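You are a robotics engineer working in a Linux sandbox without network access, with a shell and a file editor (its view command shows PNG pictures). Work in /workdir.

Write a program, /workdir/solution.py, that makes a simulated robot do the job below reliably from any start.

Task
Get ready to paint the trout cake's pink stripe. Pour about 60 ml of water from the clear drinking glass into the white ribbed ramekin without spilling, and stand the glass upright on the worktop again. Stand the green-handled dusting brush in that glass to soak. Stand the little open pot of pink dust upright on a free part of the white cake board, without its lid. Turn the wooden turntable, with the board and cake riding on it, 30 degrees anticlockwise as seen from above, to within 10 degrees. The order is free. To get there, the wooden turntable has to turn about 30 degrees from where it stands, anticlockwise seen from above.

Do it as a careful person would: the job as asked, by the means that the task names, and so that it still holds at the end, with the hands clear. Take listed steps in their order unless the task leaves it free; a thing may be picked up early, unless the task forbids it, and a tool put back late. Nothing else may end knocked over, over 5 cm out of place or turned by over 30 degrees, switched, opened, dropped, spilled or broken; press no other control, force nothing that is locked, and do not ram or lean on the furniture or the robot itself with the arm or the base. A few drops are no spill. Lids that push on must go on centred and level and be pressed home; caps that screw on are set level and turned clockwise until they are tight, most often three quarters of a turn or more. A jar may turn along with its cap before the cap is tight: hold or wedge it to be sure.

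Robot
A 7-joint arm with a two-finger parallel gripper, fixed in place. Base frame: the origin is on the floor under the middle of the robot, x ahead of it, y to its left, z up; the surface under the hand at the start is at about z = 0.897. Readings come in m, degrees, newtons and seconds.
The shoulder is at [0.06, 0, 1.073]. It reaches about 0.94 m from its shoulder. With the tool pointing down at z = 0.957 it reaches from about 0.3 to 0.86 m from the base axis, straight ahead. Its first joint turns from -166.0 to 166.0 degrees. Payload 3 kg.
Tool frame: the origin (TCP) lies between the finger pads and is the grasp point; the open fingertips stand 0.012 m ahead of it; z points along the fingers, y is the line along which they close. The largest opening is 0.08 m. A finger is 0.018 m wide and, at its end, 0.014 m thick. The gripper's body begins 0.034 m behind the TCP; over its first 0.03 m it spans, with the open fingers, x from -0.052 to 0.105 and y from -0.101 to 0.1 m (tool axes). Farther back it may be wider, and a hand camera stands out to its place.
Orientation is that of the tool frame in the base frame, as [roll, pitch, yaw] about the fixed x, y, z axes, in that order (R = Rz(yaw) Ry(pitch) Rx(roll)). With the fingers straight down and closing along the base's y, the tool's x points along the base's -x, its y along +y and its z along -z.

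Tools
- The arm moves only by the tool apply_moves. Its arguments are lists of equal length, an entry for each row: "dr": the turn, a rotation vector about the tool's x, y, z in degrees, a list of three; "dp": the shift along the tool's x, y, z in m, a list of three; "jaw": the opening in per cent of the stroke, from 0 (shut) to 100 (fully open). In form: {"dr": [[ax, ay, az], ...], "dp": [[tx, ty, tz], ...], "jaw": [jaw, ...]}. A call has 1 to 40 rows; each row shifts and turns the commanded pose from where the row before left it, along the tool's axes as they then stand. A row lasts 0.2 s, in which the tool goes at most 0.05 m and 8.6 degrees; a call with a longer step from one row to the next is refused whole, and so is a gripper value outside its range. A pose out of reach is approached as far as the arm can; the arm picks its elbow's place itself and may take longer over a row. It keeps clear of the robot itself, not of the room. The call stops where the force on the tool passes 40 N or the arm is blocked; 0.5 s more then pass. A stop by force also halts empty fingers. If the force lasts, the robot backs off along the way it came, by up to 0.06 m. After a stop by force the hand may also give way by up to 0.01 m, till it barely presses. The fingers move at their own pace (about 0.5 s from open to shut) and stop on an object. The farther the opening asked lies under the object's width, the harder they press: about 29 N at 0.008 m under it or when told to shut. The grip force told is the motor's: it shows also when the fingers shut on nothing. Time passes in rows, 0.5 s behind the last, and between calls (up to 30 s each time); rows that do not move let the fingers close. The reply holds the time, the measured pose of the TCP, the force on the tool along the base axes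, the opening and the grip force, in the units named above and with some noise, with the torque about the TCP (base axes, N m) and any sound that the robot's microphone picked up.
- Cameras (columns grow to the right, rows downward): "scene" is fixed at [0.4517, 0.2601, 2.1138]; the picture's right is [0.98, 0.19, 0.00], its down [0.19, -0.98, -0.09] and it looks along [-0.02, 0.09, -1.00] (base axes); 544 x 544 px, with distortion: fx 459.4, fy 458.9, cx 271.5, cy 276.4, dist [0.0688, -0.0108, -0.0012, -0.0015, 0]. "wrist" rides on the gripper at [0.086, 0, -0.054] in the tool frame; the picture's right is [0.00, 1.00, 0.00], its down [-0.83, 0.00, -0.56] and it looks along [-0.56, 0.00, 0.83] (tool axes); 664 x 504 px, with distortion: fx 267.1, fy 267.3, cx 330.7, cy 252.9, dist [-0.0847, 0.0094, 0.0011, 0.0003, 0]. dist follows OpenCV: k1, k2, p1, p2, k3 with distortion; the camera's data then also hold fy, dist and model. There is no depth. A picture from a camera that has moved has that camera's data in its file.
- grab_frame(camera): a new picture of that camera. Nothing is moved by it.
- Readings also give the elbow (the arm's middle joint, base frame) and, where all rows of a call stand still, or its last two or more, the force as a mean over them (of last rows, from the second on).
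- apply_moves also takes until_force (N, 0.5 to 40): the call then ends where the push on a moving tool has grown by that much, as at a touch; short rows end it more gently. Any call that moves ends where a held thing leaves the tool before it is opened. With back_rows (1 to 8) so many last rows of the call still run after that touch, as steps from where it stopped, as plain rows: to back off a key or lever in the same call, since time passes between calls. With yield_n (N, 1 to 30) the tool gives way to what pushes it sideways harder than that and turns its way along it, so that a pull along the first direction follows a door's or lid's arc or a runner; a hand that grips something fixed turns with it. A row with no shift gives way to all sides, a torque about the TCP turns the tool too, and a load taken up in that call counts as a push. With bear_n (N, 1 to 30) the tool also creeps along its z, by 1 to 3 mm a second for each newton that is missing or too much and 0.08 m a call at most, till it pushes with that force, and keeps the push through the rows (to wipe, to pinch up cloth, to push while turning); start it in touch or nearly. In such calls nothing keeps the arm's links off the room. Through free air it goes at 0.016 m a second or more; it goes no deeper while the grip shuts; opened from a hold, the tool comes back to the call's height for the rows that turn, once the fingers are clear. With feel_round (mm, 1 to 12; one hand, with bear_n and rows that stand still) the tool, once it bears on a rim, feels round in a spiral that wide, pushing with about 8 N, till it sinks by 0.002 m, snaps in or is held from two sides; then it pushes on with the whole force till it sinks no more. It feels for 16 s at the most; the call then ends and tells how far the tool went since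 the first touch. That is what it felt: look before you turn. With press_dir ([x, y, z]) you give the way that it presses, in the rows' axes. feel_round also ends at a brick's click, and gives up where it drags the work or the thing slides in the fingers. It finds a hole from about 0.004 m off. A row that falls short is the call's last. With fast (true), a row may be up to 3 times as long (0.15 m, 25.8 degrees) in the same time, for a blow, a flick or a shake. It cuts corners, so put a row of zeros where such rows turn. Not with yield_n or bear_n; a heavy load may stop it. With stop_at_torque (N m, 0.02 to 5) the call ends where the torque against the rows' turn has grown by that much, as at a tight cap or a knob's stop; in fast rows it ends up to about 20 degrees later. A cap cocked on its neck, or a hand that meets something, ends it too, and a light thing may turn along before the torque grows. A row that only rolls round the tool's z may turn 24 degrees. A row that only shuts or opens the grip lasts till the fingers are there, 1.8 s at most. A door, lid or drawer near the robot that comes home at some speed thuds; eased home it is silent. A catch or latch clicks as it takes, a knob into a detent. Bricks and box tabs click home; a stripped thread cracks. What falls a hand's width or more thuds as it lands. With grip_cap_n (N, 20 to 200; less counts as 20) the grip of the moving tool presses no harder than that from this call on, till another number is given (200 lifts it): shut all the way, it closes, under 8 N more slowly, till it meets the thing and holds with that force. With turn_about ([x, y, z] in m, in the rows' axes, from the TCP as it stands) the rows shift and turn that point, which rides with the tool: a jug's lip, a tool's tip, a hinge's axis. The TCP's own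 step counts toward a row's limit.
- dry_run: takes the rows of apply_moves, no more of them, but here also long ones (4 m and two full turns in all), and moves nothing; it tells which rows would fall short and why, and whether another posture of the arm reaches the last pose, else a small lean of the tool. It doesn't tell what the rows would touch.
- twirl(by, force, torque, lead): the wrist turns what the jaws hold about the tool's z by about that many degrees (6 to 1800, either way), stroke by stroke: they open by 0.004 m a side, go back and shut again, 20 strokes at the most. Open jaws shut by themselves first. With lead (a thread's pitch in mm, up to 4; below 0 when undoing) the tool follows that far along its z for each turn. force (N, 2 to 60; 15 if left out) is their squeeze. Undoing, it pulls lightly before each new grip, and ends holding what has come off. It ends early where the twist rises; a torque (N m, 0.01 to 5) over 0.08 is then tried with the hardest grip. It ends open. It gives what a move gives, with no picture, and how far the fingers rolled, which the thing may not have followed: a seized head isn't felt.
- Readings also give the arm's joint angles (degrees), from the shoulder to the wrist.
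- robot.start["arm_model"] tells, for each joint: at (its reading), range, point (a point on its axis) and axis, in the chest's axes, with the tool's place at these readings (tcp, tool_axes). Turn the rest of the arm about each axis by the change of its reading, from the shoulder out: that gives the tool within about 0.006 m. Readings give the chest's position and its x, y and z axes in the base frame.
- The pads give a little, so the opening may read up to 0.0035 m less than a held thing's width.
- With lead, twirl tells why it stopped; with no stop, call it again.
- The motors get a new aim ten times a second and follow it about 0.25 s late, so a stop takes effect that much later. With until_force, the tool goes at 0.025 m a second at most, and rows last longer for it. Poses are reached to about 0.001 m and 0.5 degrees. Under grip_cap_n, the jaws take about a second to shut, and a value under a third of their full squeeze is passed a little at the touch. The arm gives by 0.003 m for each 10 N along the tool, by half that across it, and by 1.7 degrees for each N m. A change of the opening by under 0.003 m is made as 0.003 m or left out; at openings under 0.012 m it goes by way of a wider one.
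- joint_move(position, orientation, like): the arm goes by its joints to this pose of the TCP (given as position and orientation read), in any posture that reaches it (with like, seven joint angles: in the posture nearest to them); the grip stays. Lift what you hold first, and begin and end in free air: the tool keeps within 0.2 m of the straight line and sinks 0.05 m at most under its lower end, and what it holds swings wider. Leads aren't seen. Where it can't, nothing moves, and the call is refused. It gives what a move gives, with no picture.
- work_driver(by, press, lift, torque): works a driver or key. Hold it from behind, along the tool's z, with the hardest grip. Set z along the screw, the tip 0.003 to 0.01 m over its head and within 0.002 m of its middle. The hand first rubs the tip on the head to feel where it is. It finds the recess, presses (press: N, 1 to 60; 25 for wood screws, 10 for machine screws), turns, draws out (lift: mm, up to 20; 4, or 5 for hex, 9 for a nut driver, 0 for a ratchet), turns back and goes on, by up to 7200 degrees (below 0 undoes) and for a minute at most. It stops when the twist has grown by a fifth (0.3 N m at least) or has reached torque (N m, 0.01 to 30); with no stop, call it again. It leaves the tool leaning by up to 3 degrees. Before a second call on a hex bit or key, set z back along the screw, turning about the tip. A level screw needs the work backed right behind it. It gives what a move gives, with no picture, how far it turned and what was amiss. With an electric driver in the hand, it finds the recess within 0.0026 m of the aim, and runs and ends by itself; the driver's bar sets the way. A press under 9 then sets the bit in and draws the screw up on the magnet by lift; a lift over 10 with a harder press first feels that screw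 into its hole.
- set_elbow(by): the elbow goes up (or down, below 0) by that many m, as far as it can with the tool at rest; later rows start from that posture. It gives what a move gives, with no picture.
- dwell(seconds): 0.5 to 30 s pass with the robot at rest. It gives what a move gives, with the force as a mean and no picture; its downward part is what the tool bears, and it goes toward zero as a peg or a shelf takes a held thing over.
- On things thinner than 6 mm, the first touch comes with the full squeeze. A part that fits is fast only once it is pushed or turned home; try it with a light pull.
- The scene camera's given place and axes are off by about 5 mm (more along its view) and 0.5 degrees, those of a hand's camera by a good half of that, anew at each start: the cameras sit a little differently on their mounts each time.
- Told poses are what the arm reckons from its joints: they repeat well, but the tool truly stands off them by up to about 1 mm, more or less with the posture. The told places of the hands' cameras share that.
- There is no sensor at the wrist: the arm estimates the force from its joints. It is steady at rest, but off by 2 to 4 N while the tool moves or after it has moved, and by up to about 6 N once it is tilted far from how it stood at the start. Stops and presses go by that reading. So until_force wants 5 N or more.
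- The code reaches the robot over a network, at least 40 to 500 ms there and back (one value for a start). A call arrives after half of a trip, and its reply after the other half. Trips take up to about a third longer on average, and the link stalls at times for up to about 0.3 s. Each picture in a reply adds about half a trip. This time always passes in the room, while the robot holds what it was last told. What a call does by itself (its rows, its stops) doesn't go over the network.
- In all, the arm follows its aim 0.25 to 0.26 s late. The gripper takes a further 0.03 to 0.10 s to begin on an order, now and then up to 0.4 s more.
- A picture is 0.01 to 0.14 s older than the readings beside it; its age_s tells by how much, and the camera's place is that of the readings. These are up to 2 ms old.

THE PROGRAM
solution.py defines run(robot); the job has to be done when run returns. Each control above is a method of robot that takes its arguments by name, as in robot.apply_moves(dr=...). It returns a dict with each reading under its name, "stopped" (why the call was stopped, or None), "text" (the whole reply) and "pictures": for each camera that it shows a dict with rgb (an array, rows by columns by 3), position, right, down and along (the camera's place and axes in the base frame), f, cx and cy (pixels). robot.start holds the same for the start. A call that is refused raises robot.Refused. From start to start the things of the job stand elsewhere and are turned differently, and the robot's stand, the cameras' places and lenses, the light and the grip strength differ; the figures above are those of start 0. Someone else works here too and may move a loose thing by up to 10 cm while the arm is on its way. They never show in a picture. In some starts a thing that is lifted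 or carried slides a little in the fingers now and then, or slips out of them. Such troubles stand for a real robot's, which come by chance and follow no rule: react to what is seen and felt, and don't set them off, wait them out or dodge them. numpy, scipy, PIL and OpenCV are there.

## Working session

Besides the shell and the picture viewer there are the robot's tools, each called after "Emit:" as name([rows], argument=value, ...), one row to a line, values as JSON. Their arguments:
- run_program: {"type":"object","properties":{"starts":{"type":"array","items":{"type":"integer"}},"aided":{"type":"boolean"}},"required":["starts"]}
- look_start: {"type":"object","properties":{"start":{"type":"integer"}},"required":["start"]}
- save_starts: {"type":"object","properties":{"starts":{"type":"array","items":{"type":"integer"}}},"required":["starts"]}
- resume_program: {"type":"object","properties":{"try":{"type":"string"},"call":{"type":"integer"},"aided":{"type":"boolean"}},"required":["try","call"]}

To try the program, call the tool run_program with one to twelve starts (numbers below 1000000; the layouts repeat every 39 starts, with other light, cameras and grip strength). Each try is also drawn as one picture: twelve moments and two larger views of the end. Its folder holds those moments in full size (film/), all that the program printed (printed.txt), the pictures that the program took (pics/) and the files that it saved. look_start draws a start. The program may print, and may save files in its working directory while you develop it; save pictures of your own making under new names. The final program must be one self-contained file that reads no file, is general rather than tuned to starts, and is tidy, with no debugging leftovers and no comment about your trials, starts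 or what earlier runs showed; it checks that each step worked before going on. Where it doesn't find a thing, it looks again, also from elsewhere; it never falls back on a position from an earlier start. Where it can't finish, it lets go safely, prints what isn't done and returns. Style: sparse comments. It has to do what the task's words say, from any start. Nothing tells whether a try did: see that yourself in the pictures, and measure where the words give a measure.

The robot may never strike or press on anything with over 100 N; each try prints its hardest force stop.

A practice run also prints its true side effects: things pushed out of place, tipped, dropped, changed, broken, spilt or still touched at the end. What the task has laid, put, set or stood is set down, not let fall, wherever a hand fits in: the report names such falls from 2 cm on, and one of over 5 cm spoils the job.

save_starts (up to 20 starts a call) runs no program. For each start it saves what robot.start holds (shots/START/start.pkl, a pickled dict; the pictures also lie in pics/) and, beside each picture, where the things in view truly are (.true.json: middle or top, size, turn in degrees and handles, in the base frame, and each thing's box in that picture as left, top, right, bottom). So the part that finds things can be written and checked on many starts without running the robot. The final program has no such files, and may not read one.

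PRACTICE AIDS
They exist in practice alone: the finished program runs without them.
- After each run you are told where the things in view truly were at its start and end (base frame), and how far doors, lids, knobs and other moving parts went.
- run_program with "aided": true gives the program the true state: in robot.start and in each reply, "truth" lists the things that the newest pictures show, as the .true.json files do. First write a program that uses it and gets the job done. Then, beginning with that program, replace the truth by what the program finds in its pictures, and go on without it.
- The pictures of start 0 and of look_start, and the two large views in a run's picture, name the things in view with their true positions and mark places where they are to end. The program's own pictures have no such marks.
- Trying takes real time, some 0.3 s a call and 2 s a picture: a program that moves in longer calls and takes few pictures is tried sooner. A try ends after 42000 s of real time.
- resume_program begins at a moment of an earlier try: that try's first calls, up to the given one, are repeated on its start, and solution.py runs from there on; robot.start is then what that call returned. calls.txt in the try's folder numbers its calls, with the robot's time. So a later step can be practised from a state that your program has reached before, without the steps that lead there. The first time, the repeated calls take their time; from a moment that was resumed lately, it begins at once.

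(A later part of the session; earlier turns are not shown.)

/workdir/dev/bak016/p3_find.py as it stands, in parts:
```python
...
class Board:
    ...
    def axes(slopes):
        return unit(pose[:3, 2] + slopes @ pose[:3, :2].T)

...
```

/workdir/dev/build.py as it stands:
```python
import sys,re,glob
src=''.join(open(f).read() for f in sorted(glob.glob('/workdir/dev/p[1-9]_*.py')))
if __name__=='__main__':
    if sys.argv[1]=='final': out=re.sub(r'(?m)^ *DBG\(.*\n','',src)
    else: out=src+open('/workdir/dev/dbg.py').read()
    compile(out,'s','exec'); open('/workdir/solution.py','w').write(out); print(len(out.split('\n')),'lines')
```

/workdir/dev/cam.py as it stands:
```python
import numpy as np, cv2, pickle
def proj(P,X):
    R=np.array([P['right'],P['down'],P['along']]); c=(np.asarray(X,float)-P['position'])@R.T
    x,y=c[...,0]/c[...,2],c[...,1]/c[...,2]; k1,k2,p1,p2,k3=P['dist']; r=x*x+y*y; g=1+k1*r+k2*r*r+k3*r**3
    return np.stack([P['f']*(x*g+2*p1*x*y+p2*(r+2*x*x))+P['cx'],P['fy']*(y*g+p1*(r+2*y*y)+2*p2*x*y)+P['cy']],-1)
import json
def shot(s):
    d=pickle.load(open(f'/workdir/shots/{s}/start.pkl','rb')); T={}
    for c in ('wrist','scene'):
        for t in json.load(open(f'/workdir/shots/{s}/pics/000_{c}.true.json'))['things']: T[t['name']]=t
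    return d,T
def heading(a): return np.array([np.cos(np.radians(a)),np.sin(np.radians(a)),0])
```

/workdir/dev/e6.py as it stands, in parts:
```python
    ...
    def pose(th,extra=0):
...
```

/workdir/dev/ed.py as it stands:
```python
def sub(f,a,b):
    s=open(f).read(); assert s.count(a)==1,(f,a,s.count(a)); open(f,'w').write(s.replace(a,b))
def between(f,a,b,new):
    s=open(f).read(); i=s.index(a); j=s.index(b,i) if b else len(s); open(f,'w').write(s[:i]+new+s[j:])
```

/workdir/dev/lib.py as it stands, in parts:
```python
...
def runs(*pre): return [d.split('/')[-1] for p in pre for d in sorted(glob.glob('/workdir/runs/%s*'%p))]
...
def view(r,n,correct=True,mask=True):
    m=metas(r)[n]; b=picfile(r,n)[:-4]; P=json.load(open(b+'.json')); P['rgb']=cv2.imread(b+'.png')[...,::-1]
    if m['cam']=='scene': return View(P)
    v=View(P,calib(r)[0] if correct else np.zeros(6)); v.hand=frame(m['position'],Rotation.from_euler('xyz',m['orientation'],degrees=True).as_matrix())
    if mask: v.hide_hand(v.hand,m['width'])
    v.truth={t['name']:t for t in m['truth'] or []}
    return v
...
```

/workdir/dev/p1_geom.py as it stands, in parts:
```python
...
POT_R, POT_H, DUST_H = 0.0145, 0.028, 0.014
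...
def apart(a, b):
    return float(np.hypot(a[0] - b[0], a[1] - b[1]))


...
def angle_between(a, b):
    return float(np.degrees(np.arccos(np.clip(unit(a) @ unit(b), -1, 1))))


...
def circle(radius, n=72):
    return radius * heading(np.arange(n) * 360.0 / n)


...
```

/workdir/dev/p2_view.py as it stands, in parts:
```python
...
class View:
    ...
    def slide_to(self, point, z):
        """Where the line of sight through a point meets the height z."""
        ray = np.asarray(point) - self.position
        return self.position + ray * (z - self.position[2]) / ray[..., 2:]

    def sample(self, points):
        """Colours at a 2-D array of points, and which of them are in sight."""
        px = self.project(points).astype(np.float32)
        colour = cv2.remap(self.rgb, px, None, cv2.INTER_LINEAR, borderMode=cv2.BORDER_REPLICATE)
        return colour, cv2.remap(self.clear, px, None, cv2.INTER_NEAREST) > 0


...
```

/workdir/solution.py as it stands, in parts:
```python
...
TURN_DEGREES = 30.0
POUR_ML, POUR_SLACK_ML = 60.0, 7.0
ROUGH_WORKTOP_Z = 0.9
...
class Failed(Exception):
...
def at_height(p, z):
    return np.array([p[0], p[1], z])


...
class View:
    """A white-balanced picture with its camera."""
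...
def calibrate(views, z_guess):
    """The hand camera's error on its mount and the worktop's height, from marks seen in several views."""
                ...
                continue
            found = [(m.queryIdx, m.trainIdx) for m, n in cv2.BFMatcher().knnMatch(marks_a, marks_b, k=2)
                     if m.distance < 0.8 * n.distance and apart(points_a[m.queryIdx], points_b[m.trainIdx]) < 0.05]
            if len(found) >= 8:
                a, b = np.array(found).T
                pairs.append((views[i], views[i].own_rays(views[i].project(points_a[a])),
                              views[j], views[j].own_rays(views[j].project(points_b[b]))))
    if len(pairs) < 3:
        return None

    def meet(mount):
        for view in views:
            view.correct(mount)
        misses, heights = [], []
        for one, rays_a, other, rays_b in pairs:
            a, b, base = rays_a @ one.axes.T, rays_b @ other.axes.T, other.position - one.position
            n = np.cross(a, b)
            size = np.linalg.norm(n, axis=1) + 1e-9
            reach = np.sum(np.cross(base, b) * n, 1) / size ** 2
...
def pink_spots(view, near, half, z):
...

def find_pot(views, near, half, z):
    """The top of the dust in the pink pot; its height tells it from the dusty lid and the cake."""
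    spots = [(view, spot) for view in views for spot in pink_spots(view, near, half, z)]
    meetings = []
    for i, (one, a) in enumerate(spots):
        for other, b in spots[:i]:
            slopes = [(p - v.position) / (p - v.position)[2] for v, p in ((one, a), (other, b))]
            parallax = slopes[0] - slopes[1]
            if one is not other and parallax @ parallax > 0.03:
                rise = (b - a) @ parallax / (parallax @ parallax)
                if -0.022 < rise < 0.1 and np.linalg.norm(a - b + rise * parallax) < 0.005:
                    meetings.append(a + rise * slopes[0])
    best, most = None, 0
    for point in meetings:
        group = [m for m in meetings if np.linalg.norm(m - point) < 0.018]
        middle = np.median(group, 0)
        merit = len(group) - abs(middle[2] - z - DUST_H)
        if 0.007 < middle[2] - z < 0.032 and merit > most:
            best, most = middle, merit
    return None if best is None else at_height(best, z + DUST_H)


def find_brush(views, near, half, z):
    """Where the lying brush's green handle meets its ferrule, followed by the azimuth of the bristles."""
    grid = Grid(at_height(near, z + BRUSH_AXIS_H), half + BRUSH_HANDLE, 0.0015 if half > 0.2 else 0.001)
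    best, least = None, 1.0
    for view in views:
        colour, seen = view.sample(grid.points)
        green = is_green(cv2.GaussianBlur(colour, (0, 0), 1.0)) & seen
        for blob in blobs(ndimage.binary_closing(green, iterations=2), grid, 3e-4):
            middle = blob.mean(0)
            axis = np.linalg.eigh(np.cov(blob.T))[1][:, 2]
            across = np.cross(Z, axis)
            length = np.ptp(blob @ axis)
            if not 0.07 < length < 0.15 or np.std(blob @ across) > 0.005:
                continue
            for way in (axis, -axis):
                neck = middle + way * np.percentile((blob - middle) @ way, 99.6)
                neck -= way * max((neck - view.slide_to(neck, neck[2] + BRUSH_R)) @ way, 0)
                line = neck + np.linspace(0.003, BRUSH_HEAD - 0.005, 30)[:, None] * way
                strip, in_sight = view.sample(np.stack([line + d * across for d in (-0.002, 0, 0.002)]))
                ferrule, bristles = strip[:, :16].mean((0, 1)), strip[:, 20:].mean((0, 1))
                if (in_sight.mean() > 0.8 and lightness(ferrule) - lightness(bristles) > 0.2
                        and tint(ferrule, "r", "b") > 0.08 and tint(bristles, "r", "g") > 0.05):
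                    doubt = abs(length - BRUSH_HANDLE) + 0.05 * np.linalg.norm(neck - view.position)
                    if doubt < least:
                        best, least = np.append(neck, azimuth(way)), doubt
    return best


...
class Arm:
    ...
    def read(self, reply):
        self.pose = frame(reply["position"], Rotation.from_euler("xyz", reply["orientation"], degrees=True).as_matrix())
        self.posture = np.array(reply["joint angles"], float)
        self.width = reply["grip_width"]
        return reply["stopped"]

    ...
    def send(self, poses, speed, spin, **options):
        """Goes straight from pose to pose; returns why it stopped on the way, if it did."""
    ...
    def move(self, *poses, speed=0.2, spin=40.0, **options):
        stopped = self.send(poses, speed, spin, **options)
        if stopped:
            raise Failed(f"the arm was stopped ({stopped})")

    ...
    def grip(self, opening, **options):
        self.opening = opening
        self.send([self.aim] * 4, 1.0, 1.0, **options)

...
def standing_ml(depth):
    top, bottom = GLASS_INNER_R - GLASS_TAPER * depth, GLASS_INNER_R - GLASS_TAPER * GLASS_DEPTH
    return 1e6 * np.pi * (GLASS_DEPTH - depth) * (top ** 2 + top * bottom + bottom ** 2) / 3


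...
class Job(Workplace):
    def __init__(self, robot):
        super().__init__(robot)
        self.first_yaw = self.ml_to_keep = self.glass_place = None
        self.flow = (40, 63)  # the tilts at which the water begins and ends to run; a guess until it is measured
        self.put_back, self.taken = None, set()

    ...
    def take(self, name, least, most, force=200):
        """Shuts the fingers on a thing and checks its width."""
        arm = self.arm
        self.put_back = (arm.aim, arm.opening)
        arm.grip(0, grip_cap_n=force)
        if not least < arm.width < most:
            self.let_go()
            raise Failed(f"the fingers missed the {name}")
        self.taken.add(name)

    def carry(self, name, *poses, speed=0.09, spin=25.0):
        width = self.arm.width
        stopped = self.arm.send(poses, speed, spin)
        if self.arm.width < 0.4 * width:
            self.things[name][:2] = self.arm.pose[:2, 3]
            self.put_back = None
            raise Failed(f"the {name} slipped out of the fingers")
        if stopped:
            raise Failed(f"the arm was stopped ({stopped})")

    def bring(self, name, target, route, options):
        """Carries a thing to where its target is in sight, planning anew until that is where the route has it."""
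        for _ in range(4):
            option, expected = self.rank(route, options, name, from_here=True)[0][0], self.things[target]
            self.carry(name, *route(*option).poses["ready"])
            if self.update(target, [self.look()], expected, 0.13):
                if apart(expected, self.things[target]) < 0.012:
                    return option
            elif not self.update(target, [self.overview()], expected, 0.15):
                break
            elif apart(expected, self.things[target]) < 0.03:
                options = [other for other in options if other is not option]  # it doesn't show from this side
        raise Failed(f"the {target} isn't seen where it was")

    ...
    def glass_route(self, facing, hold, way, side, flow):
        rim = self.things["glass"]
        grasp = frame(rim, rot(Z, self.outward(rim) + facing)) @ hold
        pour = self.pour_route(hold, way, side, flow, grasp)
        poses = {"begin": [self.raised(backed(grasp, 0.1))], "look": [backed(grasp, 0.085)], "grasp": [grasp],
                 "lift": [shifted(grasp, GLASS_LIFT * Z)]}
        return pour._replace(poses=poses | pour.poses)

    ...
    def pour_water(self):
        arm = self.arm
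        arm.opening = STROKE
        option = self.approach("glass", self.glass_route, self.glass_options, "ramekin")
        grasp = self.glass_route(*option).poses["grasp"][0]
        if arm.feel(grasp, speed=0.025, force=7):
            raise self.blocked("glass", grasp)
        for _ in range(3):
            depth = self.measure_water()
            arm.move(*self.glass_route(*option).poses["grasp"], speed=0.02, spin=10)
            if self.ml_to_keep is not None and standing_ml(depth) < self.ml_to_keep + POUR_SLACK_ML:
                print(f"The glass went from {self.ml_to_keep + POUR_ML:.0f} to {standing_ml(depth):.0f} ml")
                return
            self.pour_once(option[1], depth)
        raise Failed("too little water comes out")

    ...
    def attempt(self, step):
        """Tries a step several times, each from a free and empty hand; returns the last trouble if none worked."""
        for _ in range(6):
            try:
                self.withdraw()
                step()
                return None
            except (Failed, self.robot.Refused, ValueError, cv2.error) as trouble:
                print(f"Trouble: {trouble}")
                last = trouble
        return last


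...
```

Emit:
resume_program(try="035_start470113", call=45, aided=true)

```text
start 470113: the program ran to its end; ended at 93 s after 5 calls; force stops 0; side effects: spilled 8 ml or g; something was spilt; picture: runs/037_start470113/film.png
truly, at the start (base frame, m): water glass middle [0.638, -0.293, 0.928], turned 34.0 degrees; ramekin middle [0.864, -0.331, 0.914], turned 95.0 degrees; dusting brush middle [0.524, -0.187, 0.897], turned 2.0 degrees; pink dust pot middle [0.565, -0.716, 0.905], turned -131.0 degrees; cake board middle [0.776, 0.078, 0.933], turned 114.0 degrees; wooden turntable middle [0.729, 0.099, 0.918], turned to -0.0 degrees (shut 0.0, open 360.0); green pot lid middle [0.679, -0.04, 0.941], turned 110.0 degrees; green dust pot middle [0.729, -0.073, 0.953], turned 30.0 degrees
truly, at the end (base frame, m): water glass middle [0.64, -0.293, 0.928], turned 41.0 degrees; ramekin middle [0.864, -0.331, 0.914], turned 95.0 degrees; dusting brush middle [0.524, -0.187, 0.897], turned 2.0 degrees; pink dust pot middle [0.565, -0.716, 0.905], turned -131.0 degrees; cake board middle [0.781, 0.103, 0.933], turned 144.0 degrees; wooden turntable middle [0.729, 0.099, 0.918], turned to 29.3 degrees (shut 0.0, open 360.0); flat brush middle [0.61, -0.426, 0.894], turned -84.0 degrees; pink pot lid middle [0.594, -0.475, 0.894], turned 89.0 degrees; green pot lid middle [0.754, -0.047, 0.941], turned 140.0 degrees; mixing dish middle [0.683, -0.561, 0.898], turned 89.0 degrees; green dust pot middle [0.813, -0.051, 0.953], turned 60.0 degrees; work sheet middle [0.628, -0.575, 0.891], its own corners [[0.785, -0.766, 0.892], [0.761, -0.367, 0.891], [0.471, -0.384, 0.891], [0.495, -0.783, 0.891]], 100% lying open; blue dust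 pot middle [0.887, -0.109, 0.953], turned 86.0 degrees; blue pot lid middle [0.887, -0.054, 0.941], turned 139.0 degrees; trout cake middle [0.771, 0.096, 0.979], turned 144.0 degrees
truly, parts that move: wooden turntable turns from 0 (shut) to 360 (open) degrees: -0 at the start, -0 to 29.4 on the way, 29.3 at the end
0.066
stopped in row 5: the held thing left the tool; the commanded pose is now the measured one 0.0559 0.0
[{'name': 'water glass', 'centre': [0.64, -0.293, 0.928], 'size': [0.068, 0.066, 0.075], 'yaw': 41.0, 'tilt': 0, 'foot_top_z': [0.891, 0.966]}]
```

```bash
cd /workdir; cp dev/bak035/solution_final.py solution.py; cd dev; cat >> lib.py <<'E'
def load(b,mount=np.zeros(6)):
    P=json.load(open(b[:-4]+'.json')); P['rgb']=cv2.imread(b)[...,::-1]; return View(P,mount)
def recal(d): return calibrate([load(f) for f in sorted(glob.glob(d+'*_wrist.png'))[1:5]],0.9)
E
cat > t_pot2.py <<'E'
from lib import *
d='/workdir/runs/035_start803377/pics/'
mount,z=recal(d); print(mount,z)
near=np.array([0.622,-0.657,z])
for pair in (('098','101'),('191','194')):
    vs=[load(d+n+'_wrist.png',mount) for n in pair]
    sp=[pink_spots(v,near,0.1,z) for v in vs]; print(sp,[v.position for v in vs])
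    a,b=sp[0][0],sp[1][0]
    slopes = [(p - v.position) / (p - v.position)[2] for v, p in zip(vs,(a,b))]
    par=slopes[0]-slopes[1]; rise=(b-a)@par/(par@par)
    print('parallax2',par@par,'rise',rise,'miss',np.linalg.norm(a-b+rise*par), find_pot(vs,near,0.35,z))
E
python3 t_pot2.py
```

```text
[ 0.0037 -0.0018  0.0058  0.0001 -0.0023  0.0003] 0.9010950621601572
[[array([ 0.6221, -0.6576,  0.9151])], [array([ 0.6231, -0.6564,  0.9151])]] [array([ 0.4402, -0.5086,  1.2199]), array([ 0.5122, -0.4459,  1.2205])]
parallax2 0.09479658627667861 rise -0.004940600502748806 miss 0.00027688672434655523 None
[[array([ 0.6221, -0.6571,  0.9151])], [array([ 0.6232, -0.6563,  0.9151])]] [array([ 0.4399, -0.5082,  1.22  ]), array([ 0.5116, -0.4453,  1.2198])]
parallax2 0.09515280654979102 rise -0.004461475075377074 miss 0.0001321964068798886 [ 0.624  -0.6579  0.9151]
```

```bash
cd /workdir/dev; cat > t_pot3.py <<'E'
from lib import *
from multiprocessing import Pool
def one(r):
    cv2.setNumThreads(1)
    d='/workdir/runs/'+r+'/pics/'
    c=recal(d)
    if c is None: return []
    mount,z=c; out=[]
    fs=sorted(glob.glob(d+'*_wrist.png'))[1:]
    vs=[load(f,mount) for f in fs]
    for f,u,v in zip(fs,vs,vs[1:]):
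        if min(u.position[2],v.position[2])<z+0.28 or not 0.07<apart(u.position,v.position)<0.16: continue
        near=u.slide_to(u.position+u.axes[:,2],z)
        for a in pink_spots(u,near,0.35,z):
            for b in pink_spots(v,near,0.35,z):
                if apart(a,b)>0.012: continue
                def h(a,b):
                    s=[(p-w.position)/(p-w.position)[2] for w,p in ((u,a),(v,b))]; par=s[0]-s[1]
                    return 1000*(DUST_H+(b-a)@par/(par@par))
                fa,fb=pink_spots(u,a,0.035,z),pink_spots(v,b,0.035,z)
                if not fa or not fb: out.append((r,f[-13:-10],a[:2],h(a,b),np.nan,0,0)); continue
                col=np.mean([w.sample((p+circle(0.005,12))[None])[0][0] for w,p in ((u,fa[0]),(v,fb[0]))],(0,1))
                out.append((r,f[-13:-10],a[:2],h(a,b),h(fa[0],fb[0]),col[0],angle_between(a-u.position,-Z)))
    return out
with Pool(6) as p: res=sum(p.map(one,runs('032','035')),[])
pickle.dump(res,open('/tmp/pot3.pkl','wb'))
from collections import defaultdict
g=defaultdict(list)
for r,n,xy,hc,hf,red,ang in res:
    k=next((k for k in g if k[0]==r and np.hypot(k[1]-xy[0],k[2]-xy[1])<0.03),(r,round(xy[0],3),round(xy[1],3)))
    g[k].append((hc,hf,red,ang))
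for k,v in sorted(g.items(),key=lambda kv:np.nanmedian([x[1] for x in kv[1]])):
    v=np.array(v)
    if np.nanmedian(v[:,1])<25: print(k[0][4:],k[1:],len(v),'coarse %.1f..%.1f fine %.1f..%.1f red %.0f..%.0f'%(v[:,0].min(),v[:,0].max(),np.nanmin(v[:,1]),np.nanmax(v[:,1]),v[:,2].min(),v[:,2].max()))
E
OMP_NUM_THREADS=1 OPENBLAS_NUM_THREADS=1 python3 t_pot3.py
```

```text
start956782 (0.599, 0.089) 5 coarse -1.8..3.1 fine 0.9..4.4 red 134..145
start140521 (0.613, 0.077) 5 coarse -0.7..6.6 fine -0.5..3.9 red 135..147
start712958 (0.579, 0.072) 4 coarse 0.6..3.6 fine 0.8..3.0 red 143..148
start648019 (0.599, 0.089) 5 coarse 0.5..4.6 fine 0.8..5.5 red 137..144
start987650 (0.513, -0.161) 4 coarse 1.1..3.1 fine 1.1..2.8 red 134..146
start120345 (0.747, 0.154) 5 coarse 0.3..2.9 fine -1.3..4.1 red 142..147
start51007 (0.599, 0.088) 5 coarse -0.6..3.5 fine 1.2..3.8 red 141..148
start731556 (0.651, 0.073) 9 coarse -2.0..7.5 fine 0.0..4.1 red 139..148
start470113 (0.592, -0.473) 6 coarse -0.8..3.9 fine 0.2..4.9 red 138..144
start333111 (0.678, 0.031) 5 coarse 1.5..5.5 fine 0.5..4.3 red 137..145
start222890 (0.719, -0.002) 4 coarse 1.7..2.8 fine 0.6..5.0 red 143..149
start560234 (0.366, 0.004) 2 coarse 3.7..3.7 fine 2.2..3.8 red 133..144
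start305417 (0.706, 0.079) 5 coarse 1.9..6.7 fine 1.9..4.9 red 141..144
start417892 (0.592, -0.473) 7 coarse -9.1..5.3 fine -12.0..4.9 red 137..143
start664431 (0.736, 0.086) 6 coarse 2.4..4.0 fine 2.9..4.5 red 143..150
start61307 (0.366, 0.003) 2 coarse 2.1..4.2 fine 2.4..3.9 red 135..137
start589026 (0.746, -0.023) 5 coarse 1.1..3.0 fine 2.1..6.3 red 130..152
start891240 (0.678, 0.033) 5 coarse 0.7..4.0 fine 2.0..5.9 red 141..149
start398764 (0.755, 0.112) 3 coarse 1.4..6.9 fine 1.8..5.5 red 145..146
start803377 (0.588, -0.405) 12 coarse 0.5..6.6 fine 1.9..6.6 red 138..151
start859473 (0.748, 0.154) 5 coarse 3.6..5.5 fine 1.2..4.4 red 137..149
start208761 (0.652, 0.073) 5 coarse 1.0..5.9 fine 2.2..5.8 red 136..149
start305417 (0.835, -0.108) 2 coarse -0.9..14.5 fine -0.3..16.5 red 102..106
start333111 (0.78, -0.221) 2 coarse 9.4..14.0 fine 5.1..11.5 red 97..101
start222890 (0.817, -0.139) 2 coarse 3.6..19.1 fine 2.8..16.9 red 106..117
start803377 (0.621, -0.652) 7 coarse 1.5..11.7 fine 5.0..25.8 red 80..107
start712958 (0.764, -0.061) 2 coarse 7.1..18.3 fine 3.9..17.8 red 104..105
start987650 (0.664, -0.406) 2 coarse 5.7..19.1 fine 3.8..18.5 red 105..107
start208761 (0.908, 0.004) 1 coarse 10.0..10.0 fine 11.3..11.3 red 108..108
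start589026 (0.841, -0.21) 2 coarse 7.0..11.8 fine 10.0..12.7 red 106..108
start731556 (0.906, 0.004) 3 coarse 14.0..18.2 fine 11.3..15.7 red 104..113
start51007 (0.827, -0.044) 2 coarse 11.1..13.5 fine 11.9..12.3 red 103..117
start648019 (0.825, -0.041) 2 coarse 13.5..15.6 fine 11.7..12.8 red 98..108
start398764 (0.917, -0.089) 2 coarse 8.2..20.3 fine 4.5..20.1 red 105..108
start956782 (0.828, -0.042) 2 coarse 13.9..17.3 fine 12.5..15.5 red 99..115
start470113 (0.567, -0.719) 1 coarse 15.0..15.0 fine 14.1..14.1 red 102..102
start891240 (0.78, -0.219) 2 coarse 6.3..19.9 fine 9.7..19.6 red 103..109
start560234 (0.391, -0.225) 1 coarse 18.8..18.8 fine 16.4..16.4 red 104..104
start417892 (0.567, -0.72) 1 coarse 16.7..16.7 fine 16.8..16.8 red 98..98
start140521 (0.548, -0.006) 3 coarse 2.6..17.6 fine 2.2..20.1 red 107..120
start120345 (0.799, 0.212) 2 coarse 14.0..20.2 fine 14.5..19.3 red 116..118
start61307 (0.39, -0.226) 1 coarse 15.6..15.6 fine 17.8..17.8 red 101..101
start859473 (0.8, 0.212) 2 coarse 13.1..19.1 fine 16.6..19.5 red 117..119
start664431 (0.745, 0.0) 4 coarse 3.6..27.1 fine 4.9..25.6 red 110..119/workdir/dev/t_pot3.py:32: RuntimeWarning: All-NaN slice encountered
  for k,v in sorted(g.items(),key=lambda kv:np.nanmedian([x[1] for x in kv[1]])):
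/workdir/dev/t_pot3.py:34: RuntimeWarning: All-NaN slice encountered
  if np.nanmedian(v[:,1])<25: print(k[0][4:],k[1:],len(v),'coarse %.1f..%.1f fine %.1f..%.1f red %.0f..%.0f'%(v[:,0].min(),v[:,0].max(),np.nanmin(v[:,1]),np.nanmax(v[:,1]),v[:,2].min(),v[:,2].max()))
```

```bash
cd /workdir/dev; cat > t_pot4.py <<'E'
from lib import *
from multiprocessing import Pool
from collections import defaultdict
res=pickle.load(open('/tmp/pot3.pkl','rb'))
g=defaultdict(list)
for r,n,xy,hc,hf,red,ang in res:
    if not hf<27: continue
    k=next((k for k in g if k[0]==r and np.hypot(k[1]-xy[0],k[2]-xy[1])<0.03),(r,xy[0],xy[1])); g[k].append(red)
def one(r):
    cv2.setNumThreads(1)
    d='/workdir/runs/'+r+'/pics/'
    mount,z=recal(d); out=[]
    for f in sorted(glob.glob(d+'*_wrist.png'))[1:]:
        v=load(f,mount)
        for k,reds in g.items():
            if k[0]!=r: continue
            for s in pink_spots(v,np.array([k[1],k[2],z]),0.04,z):
                if apart(s,k[1:])>0.015: continue
                colour,_=v.sample(np.stack([s+circle(q,12) for q in (0.005,0.035)]))
                i,a=np.median(colour[...,0],1)
                out.append(('lid' if np.median(reds)>126 else 'pot', v.position[2]-z>0.28, i/a, r, f[-13:-10]))
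    return out
with Pool(6) as p: R=sum(p.map(one,runs('032','035')),[])
for kind in ('lid','pot'):
    for far in (True,False):
        x=[t for t in R if t[0]==kind and t[1]==far]
        print(kind,'far' if far else 'close',len(x),np.percentile([t[2] for t in x],[0,1,5,25,50,75,95,100]).round(2))
print(sorted([t[2:] for t in R if t[0]=='lid'])[:5])
E
OMP_NUM_THREADS=1 OPENBLAS_NUM_THREADS=1 python3 t_pot4.py
```

```text
lid far 367 [0.71 0.72 0.72 0.74 0.75 0.76 0.78 1.17]
lid close 104 [0.72 0.73 0.73 0.74 0.75 0.76 0.78 0.9 ]
pot far 165 [0.48 0.54 0.57 0.59 0.6  0.62 0.74 1.25]
pot close 45 [0.49 0.49 0.51 0.58 0.6  0.62 0.68 0.76]
[(0.7136067, '035_start470113', '021'), (0.7141567, '032_start208761', '099'), (0.71525425, '035_start803377', '094'), (0.7156799, '032_start333111', '038'), (0.7166492, '032_start417892', '039')]
```

```bash
cd /workdir/dev; python3 - <<'E'
from ed import *
import glob
def where(t): 
    fs=[f for f in glob.glob('p?_*.py') if t in open(f).read()]; assert len(fs)==1,(t,fs); return fs[0]
def S(a,b): sub(where(a),a,b)
between(where('def find_pot('),'def find_pot(','def find_brush(','''def shade(view, spot):
    """How bright a pink spot is against the ground around it."""
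    colour, _ = view.sample(np.stack([spot + circle(radius, 12) for radius in (0.005, 0.035)]))
    inside, around = np.median(colour[..., 0], 1)
    return inside / max(around, 1)


def find_pot(views, near, half, z):
    """The top of the dust in the pink pot; its height and shade tell it from the dusty lid and the cake."""
    spots = [(view, spot) for view in views for spot in pink_spots(view, near, half, z)]
    meetings = []
    for i, (one, a) in enumerate(spots):
        for other, b in spots[:i]:
            slopes = [(p - v.position) / (p - v.position)[2] for v, p in ((one, a), (other, b))]
            parallax = slopes[0] - slopes[1]
            if one is not other and parallax @ parallax > 0.03:
                rise = (b - a) @ parallax / (parallax @ parallax)
                if -0.022 < rise < 0.1 and np.linalg.norm(a - b + rise * parallax) < 0.005:
                    meetings.append(np.append(a + rise * slopes[0], max(shade(one, a), shade(other, b))))
    best, most = None, 0
    for meeting in meetings:
        group = [m for m in meetings if np.linalg.norm((m - meeting)[:3]) < 0.018]
        *middle, brightness = np.median(group, 0)
        merit = len(group) - abs(middle[2] - z - DUST_H)
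        if (0.002 if brightness < 0.66 else 0.008) < middle[2] - z < 0.032 and merit > most:
            best, most = middle, merit
    return None if best is None else at_height(best, z + DUST_H)


''')
S('''        """Shuts the fingers on a thing and checks its width."""''','''        """Grips a thing and checks its width; the fingers can't snap shut and knock it if it slips."""''')
S('''        arm.grip(0, grip_cap_n=force)
''','''        arm.grip(max(least - 0.005, 0), grip_cap_n=force)
''')
between(where('    def carry('),'    def carry(','    def bring(','''    def check_held(self, name):
        if self.arm.width < self.arm.opening + 0.003:
            self.things[name][:2] = self.arm.pose[:2, 3]
            self.put_back = None
            raise Failed(f"the {name} slipped out of the fingers")

    def carry(self, name, *poses, speed=0.09, spin=25.0):
        self.check_held(name)
        stopped = self.arm.send(poses, speed, spin)
        self.check_held(name)
        if stopped:
            raise Failed(f"the arm was stopped ({stopped})")

''')
S('self.first_yaw = self.ml_to_keep = self.glass_place = None','self.first_yaw = self.first_ml = self.ml_to_keep = self.glass_place = None')
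S('''            arm.move(*self.glass_route(*option).poses["grasp"], speed=0.02, spin=10)
            if self.ml_to_keep is not None and standing_ml(depth) < self.ml_to_keep + POUR_SLACK_ML:
                print(f"The glass went from {self.ml_to_keep + POUR_ML:.0f} to {standing_ml(depth):.0f} ml")
                return
''','''            ml = standing_ml(depth)
            self.first_ml = self.first_ml or ml
            arm.move(*self.glass_route(*option).poses["grasp"], speed=0.02, spin=10)
            if self.ml_to_keep is not None and ml < self.ml_to_keep + POUR_SLACK_ML:
                print(f"The glass went from {self.first_ml:.0f} to {ml:.0f} ml")
                lost = self.first_ml - ml - POUR_ML
                return f"about {lost:.0f} ml were spilt or poured too much" if lost > LOSS_NOTICED_ML else None
''')
S('POUR_ML, POUR_SLACK_ML = 60.0, 7.0','POUR_ML, POUR_SLACK_ML, LOSS_NOTICED_ML = 60.0, 7.0, 5.0')
S('''        """Tries a step several times, each from a free and empty hand; returns the last trouble if none worked."""''',
  '''        """Tries a step several times, each from a free and empty hand; returns what remains amiss, if anything."""''')
S('''                step()
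                return None
''','''                return step()
''')
E
python3 build.py final; cd ..; python3 -m py_compile solution.py; rm -rf __pycache__; awk 'length>120' solution.py | wc -l; cd dev; python3 t_pot2.py; cat > /workdir/dev/brief.py <<'E'
E
rm brief.py
```

```text
1420 lines
0
[ 0.0037 -0.0018  0.0058  0.0001 -0.0023  0.0003] 0.9010950621601572
[[array([ 0.6221, -0.6576,  0.9151])], [array([ 0.6231, -0.6564,  0.9151])]] [array([ 0.4402, -0.5086,  1.2199]), array([ 0.5122, -0.4459,  1.2205])]
parallax2 0.09479658627667861 rise -0.004940600502748806 miss 0.00027688672434655523 [ 0.6266 -0.6608  0.9151]
[[array([ 0.6221, -0.6571,  0.9151])], [array([ 0.6232, -0.6563,  0.9151])]] [array([ 0.4399, -0.5082,  1.22  ]), array([ 0.5116, -0.4453,  1.2198])]
parallax2 0.09515280654979102 rise -0.004461475075377074 miss 0.0001321964068798886 [ 0.624  -0.6579  0.9151]
```

Emit:
run_program(starts=[803377,470113])

```text
start 803377: the program ran to its end; ended at 258 s after 142 calls; force stops 0; side effects: none; picture: runs/038_start803377/film.png
truly, at the start (base frame, m): water glass middle [0.502, -0.261, 0.938], turned 96.0 degrees; ramekin middle [0.79, -0.213, 0.924], turned -19.0 degrees; dusting brush middle [0.485, -0.13, 0.907], turned 9.0 degrees; pink dust pot middle [0.622, -0.657, 0.915], turned 42.0 degrees; cake board middle [0.705, 0.162, 0.943], turned 121.0 degrees; wooden turntable middle [0.656, 0.178, 0.928], turned to -0.0 degrees (shut 0.0, open 360.0); green pot lid middle [0.622, 0.034, 0.951], turned 117.0 degrees; green dust pot middle [0.675, 0.007, 0.963], turned 37.0 degrees; trout cake middle [0.694, 0.159, 0.989], turned 121.0 degrees; blue dust pot middle [0.721, -0.074, 0.963], turned 63.0 degrees; blue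 pot lid middle [0.743, -0.024, 0.951], turned 116.0 degrees
truly, at the end (base frame, m): water glass middle [0.502, -0.271, 0.938], turned 96.0 degrees; ramekin middle [0.79, -0.213, 0.924], turned -19.0 degrees; dusting brush middle [0.515, -0.236, 0.995], turned 155.0 degrees; pink dust pot middle [0.602, 0.392, 0.963], turned 67.0 degrees; cake board middle [0.707, 0.189, 0.943], turned 151.0 degrees; wooden turntable middle [0.656, 0.178, 0.928], turned to 29.5 degrees (shut 0.0, open 360.0); flat brush middle [0.598, -0.356, 0.904], turned -80.0 degrees; pink pot lid middle [0.588, -0.407, 0.904], turned 96.0 degrees; green pot lid middle [0.698, 0.036, 0.951], turned 146.0 degrees; green dust pot middle [0.757, 0.039, 0.963], turned 67.0 degrees
truly, parts that move: wooden turntable turns from 0 (shut) to 360 (open) degrees: -0 at the start, -0 to 29.7 on the way, 29.5 at the end
The board is seen turned by 30 degrees
Done: turn the turntable
The glass went from 109 to 48 ml
Done: pour the water
Done: stand the pink dust on the board
Done: stand the brush in the glass

start 470113: the program ran to its end; ended at 264 s after 143 calls; force stops 0; side effects: none; picture: runs/038_start470113/film.png
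truly, at the start (base frame, m): water glass middle [0.638, -0.293, 0.928], turned 34.0 degrees; ramekin middle [0.864, -0.331, 0.914], turned 95.0 degrees; dusting brush middle [0.524, -0.187, 0.897], turned 2.0 degrees; pink dust pot middle [0.565, -0.716, 0.905], turned -131.0 degrees; cake board middle [0.776, 0.078, 0.933], turned 114.0 degrees; wooden turntable middle [0.729, 0.099, 0.918], turned to -0.0 degrees (shut 0.0, open 360.0); green pot lid middle [0.679, -0.04, 0.941], turned 110.0 degrees; green dust pot middle [0.729, -0.073, 0.953], turned 30.0 degrees
truly, at the end (base frame, m): water glass middle [0.636, -0.293, 0.928], turned 36.0 degrees; ramekin middle [0.864, -0.331, 0.914], turned 95.0 degrees; dusting brush middle [0.655, -0.261, 0.985], turned 138.0 degrees; pink dust pot middle [0.703, 0.318, 0.953], turned -110.0 degrees; cake board middle [0.781, 0.103, 0.933], turned 144.0 degrees; wooden turntable middle [0.729, 0.099, 0.918], turned to 29.1 degrees (shut 0.0, open 360.0); green pot lid middle [0.753, -0.047, 0.941], turned 139.0 degrees; green dust pot middle [0.812, -0.052, 0.953], turned 60.0 degrees; flat brush middle [0.61, -0.426, 0.894], turned -84.0 degrees; blue dust pot middle [0.886, -0.109, 0.953], turned 86.0 degrees; pink pot lid middle [0.594, -0.475, 0.894], turned 89.0 degrees; trout cake middle [0.771, 0.096, 0.979], turned 144.0 degrees; blue pot lid middle [0.887, -0.055, 0.941], turned 139.0 degrees
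truly, parts that move: wooden turntable turns from 0 (shut) to 360 (open) degrees: -0 at the start, -0 to 29.3 on the way, 29.1 at the end
The board is seen turned by 30 degrees
Done: turn the turntable
The glass went from 110 to 51 ml
Done: pour the water
Done: stand the pink dust on the board
Done: stand the brush in the glass
```

```bash
cd /workdir; mkdir -p dev/bak038; cp dev/p?_*.py dev/bak038/; cp solution.py dev/bak038/solution_final.py; cat >> solution.py <<'E'


def run(robot):
    job = Job(robot)
    robot.start["pictures"]["scene"] = robot.grab_frame(camera="scene")["pictures"]["scene"]
    for step in (job.survey, job.see_board, job.pour_water):
        print(step.__name__, "->", job.attempt(step))
E
sed -n 66,80p runs/035_start803377/calls.txt
```

```text
66 132.0 s grab_frame
67 133.3 s apply_moves
68 135.2 s apply_moves
69 136.6 s apply_moves
70 139.1 s joint_move
71 140.3 s dwell
72 140.5 s grab_frame
73 142.0 s joint_move
74 143.1 s dwell
75 143.3 s grab_frame
76 144.1 s grab_frame
77 147.0 s joint_move
78 148.2 s dwell
79 148.4 s grab_frame
80 149.7 s joint_move
```

Emit:
resume_program(try="035_start470113", call=36)

```text
start 470113: the program ran to its end; ended at 200 s after 76 calls; force stops 0; side effects: spilled 11 ml or g; something was spilt; picture: runs/039_start470113/film.png
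truly, at the start (base frame, m): water glass middle [0.638, -0.293, 0.928], turned 34.0 degrees; ramekin middle [0.864, -0.331, 0.914], turned 95.0 degrees; dusting brush middle [0.524, -0.187, 0.897], turned 2.0 degrees; pink dust pot middle [0.565, -0.716, 0.905], turned -131.0 degrees; cake board middle [0.776, 0.078, 0.933], turned 114.0 degrees; wooden turntable middle [0.729, 0.099, 0.918], turned to -0.0 degrees (shut 0.0, open 360.0); green pot lid middle [0.679, -0.04, 0.941], turned 110.0 degrees; green dust pot middle [0.729, -0.073, 0.953], turned 30.0 degrees
truly, at the end (base frame, m): water glass middle [0.637, -0.293, 0.928], turned 41.0 degrees; ramekin middle [0.864, -0.331, 0.914], turned 95.0 degrees; dusting brush middle [0.524, -0.187, 0.897], turned 2.0 degrees; pink dust pot middle [0.565, -0.716, 0.905], turned -131.0 degrees; cake board middle [0.781, 0.103, 0.933], turned 144.0 degrees; wooden turntable middle [0.729, 0.099, 0.918], turned to 29.3 degrees (shut 0.0, open 360.0); flat brush middle [0.61, -0.426, 0.894], turned -84.0 degrees; pink pot lid middle [0.594, -0.475, 0.894], turned 89.0 degrees; green pot lid middle [0.754, -0.047, 0.941], turned 140.0 degrees; mixing dish middle [0.683, -0.561, 0.898], turned 89.0 degrees; work sheet middle [0.628, -0.575, 0.891], its own corners [[0.785, -0.766, 0.892], [0.761, -0.367, 0.891], [0.471, -0.384, 0.891], [0.495, -0.783, 0.891]], 100% lying open; green dust pot middle [0.813, -0.051, 0.953], turned 60.0 degrees; blue dust pot middle [0.887, -0.109, 0.953], turned 86.0 degrees; blue pot lid middle [0.887, -0.054, 0.941], turned 139.0 degrees; trout cake middle [0.771, 0.096, 0.979], turned 144.0 degrees
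truly, parts that move: wooden turntable turns from 0 (shut) to 360 (open) degrees: -0 at the start, -0 to 29.4 on the way, 29.3 at the end
survey -> None
see_board -> None
Trouble: the glass slipped out of the fingers
The glass went from 110 to 38 ml
pour_water -> about 12 ml were spilt or poured too much
```

```bash
cd /workdir; sed -i 's/(job.survey, job.see_board, job.pour_water)/(job.survey, job.move_pot)/' solution.py; tail -n 5 solution.py
```

```text
def run(robot):
    job = Job(robot)
    robot.start["pictures"]["scene"] = robot.grab_frame(camera="scene")["pictures"]["scene"]
    for step in (job.survey, job.move_pot):
        print(step.__name__, "->", job.attempt(step))
```

Emit:
resume_program(try="035_start803377", call=77)

```text
start 803377: the program ran to its end; ended at 283 s after 76 calls; force stops 0; side effects: none; picture: runs/040_start803377/film.png
truly, at the start (base frame, m): water glass middle [0.502, -0.261, 0.938], turned 96.0 degrees; ramekin middle [0.79, -0.213, 0.924], turned -19.0 degrees; dusting brush middle [0.485, -0.13, 0.907], turned 9.0 degrees; pink dust pot middle [0.622, -0.657, 0.915], turned 42.0 degrees; cake board middle [0.705, 0.162, 0.943], turned 121.0 degrees; wooden turntable middle [0.656, 0.178, 0.928], turned to -0.0 degrees (shut 0.0, open 360.0); green pot lid middle [0.622, 0.034, 0.951], turned 117.0 degrees; green dust pot middle [0.675, 0.007, 0.963], turned 37.0 degrees; trout cake middle [0.694, 0.159, 0.989], turned 121.0 degrees; blue dust pot middle [0.721, -0.074, 0.963], turned 63.0 degrees; blue pot lid middle [0.743, -0.024, 0.951], turned 116.0 degrees
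truly, at the end (base frame, m): water glass middle [0.502, -0.271, 0.938], turned 94.0 degrees; ramekin middle [0.79, -0.213, 0.924], turned -19.0 degrees; dusting brush middle [0.485, -0.13, 0.907], turned 9.0 degrees; pink dust pot middle [0.601, 0.392, 0.963], turned 59.0 degrees; cake board middle [0.707, 0.188, 0.943], turned 150.0 degrees; wooden turntable middle [0.656, 0.178, 0.928], turned to 29.2 degrees (shut 0.0, open 360.0); trout cake middle [0.698, 0.18, 0.989], turned 150.0 degrees; black pot lid middle [0.397, 0.596, 0.932], turned 84.0 degrees; black dust pot middle [0.397, 0.596, 0.919], turned 84.0 degrees; yellow pot lid middle [0.394, 0.647, 0.932], turned 93.0 degrees; yellow dust pot middle [0.394, 0.647, 0.919], turned 93.0 degrees; pot tray middle [0.417, 0.676, 0.908], turned 96.0 degrees; white pot lid middle [0.386, 0.697, 0.932], turned 102.0 degrees; white dust pot middle [0.386, 0.697, 0.919], turned 102.0 degrees; teal pot lid middle [0.383, 0.748, 0.932], turned 111.0 degrees; sponge middle [0.572, 0.773, 0.917]
truly, parts that move: wooden turntable turns from 0 (shut) to 360 (open) degrees: -0 at the start, -0 to 29.5 on the way, 29.2 at the end
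survey -> None
Trouble: the pot slipped out of the fingers
move_pot -> None
```

```bash
cd /workdir; cp dev/bak038/solution_final.py solution.py; cmp solution.py runs/038_start470113/solution.py && echo restored
```

```text
restored
```

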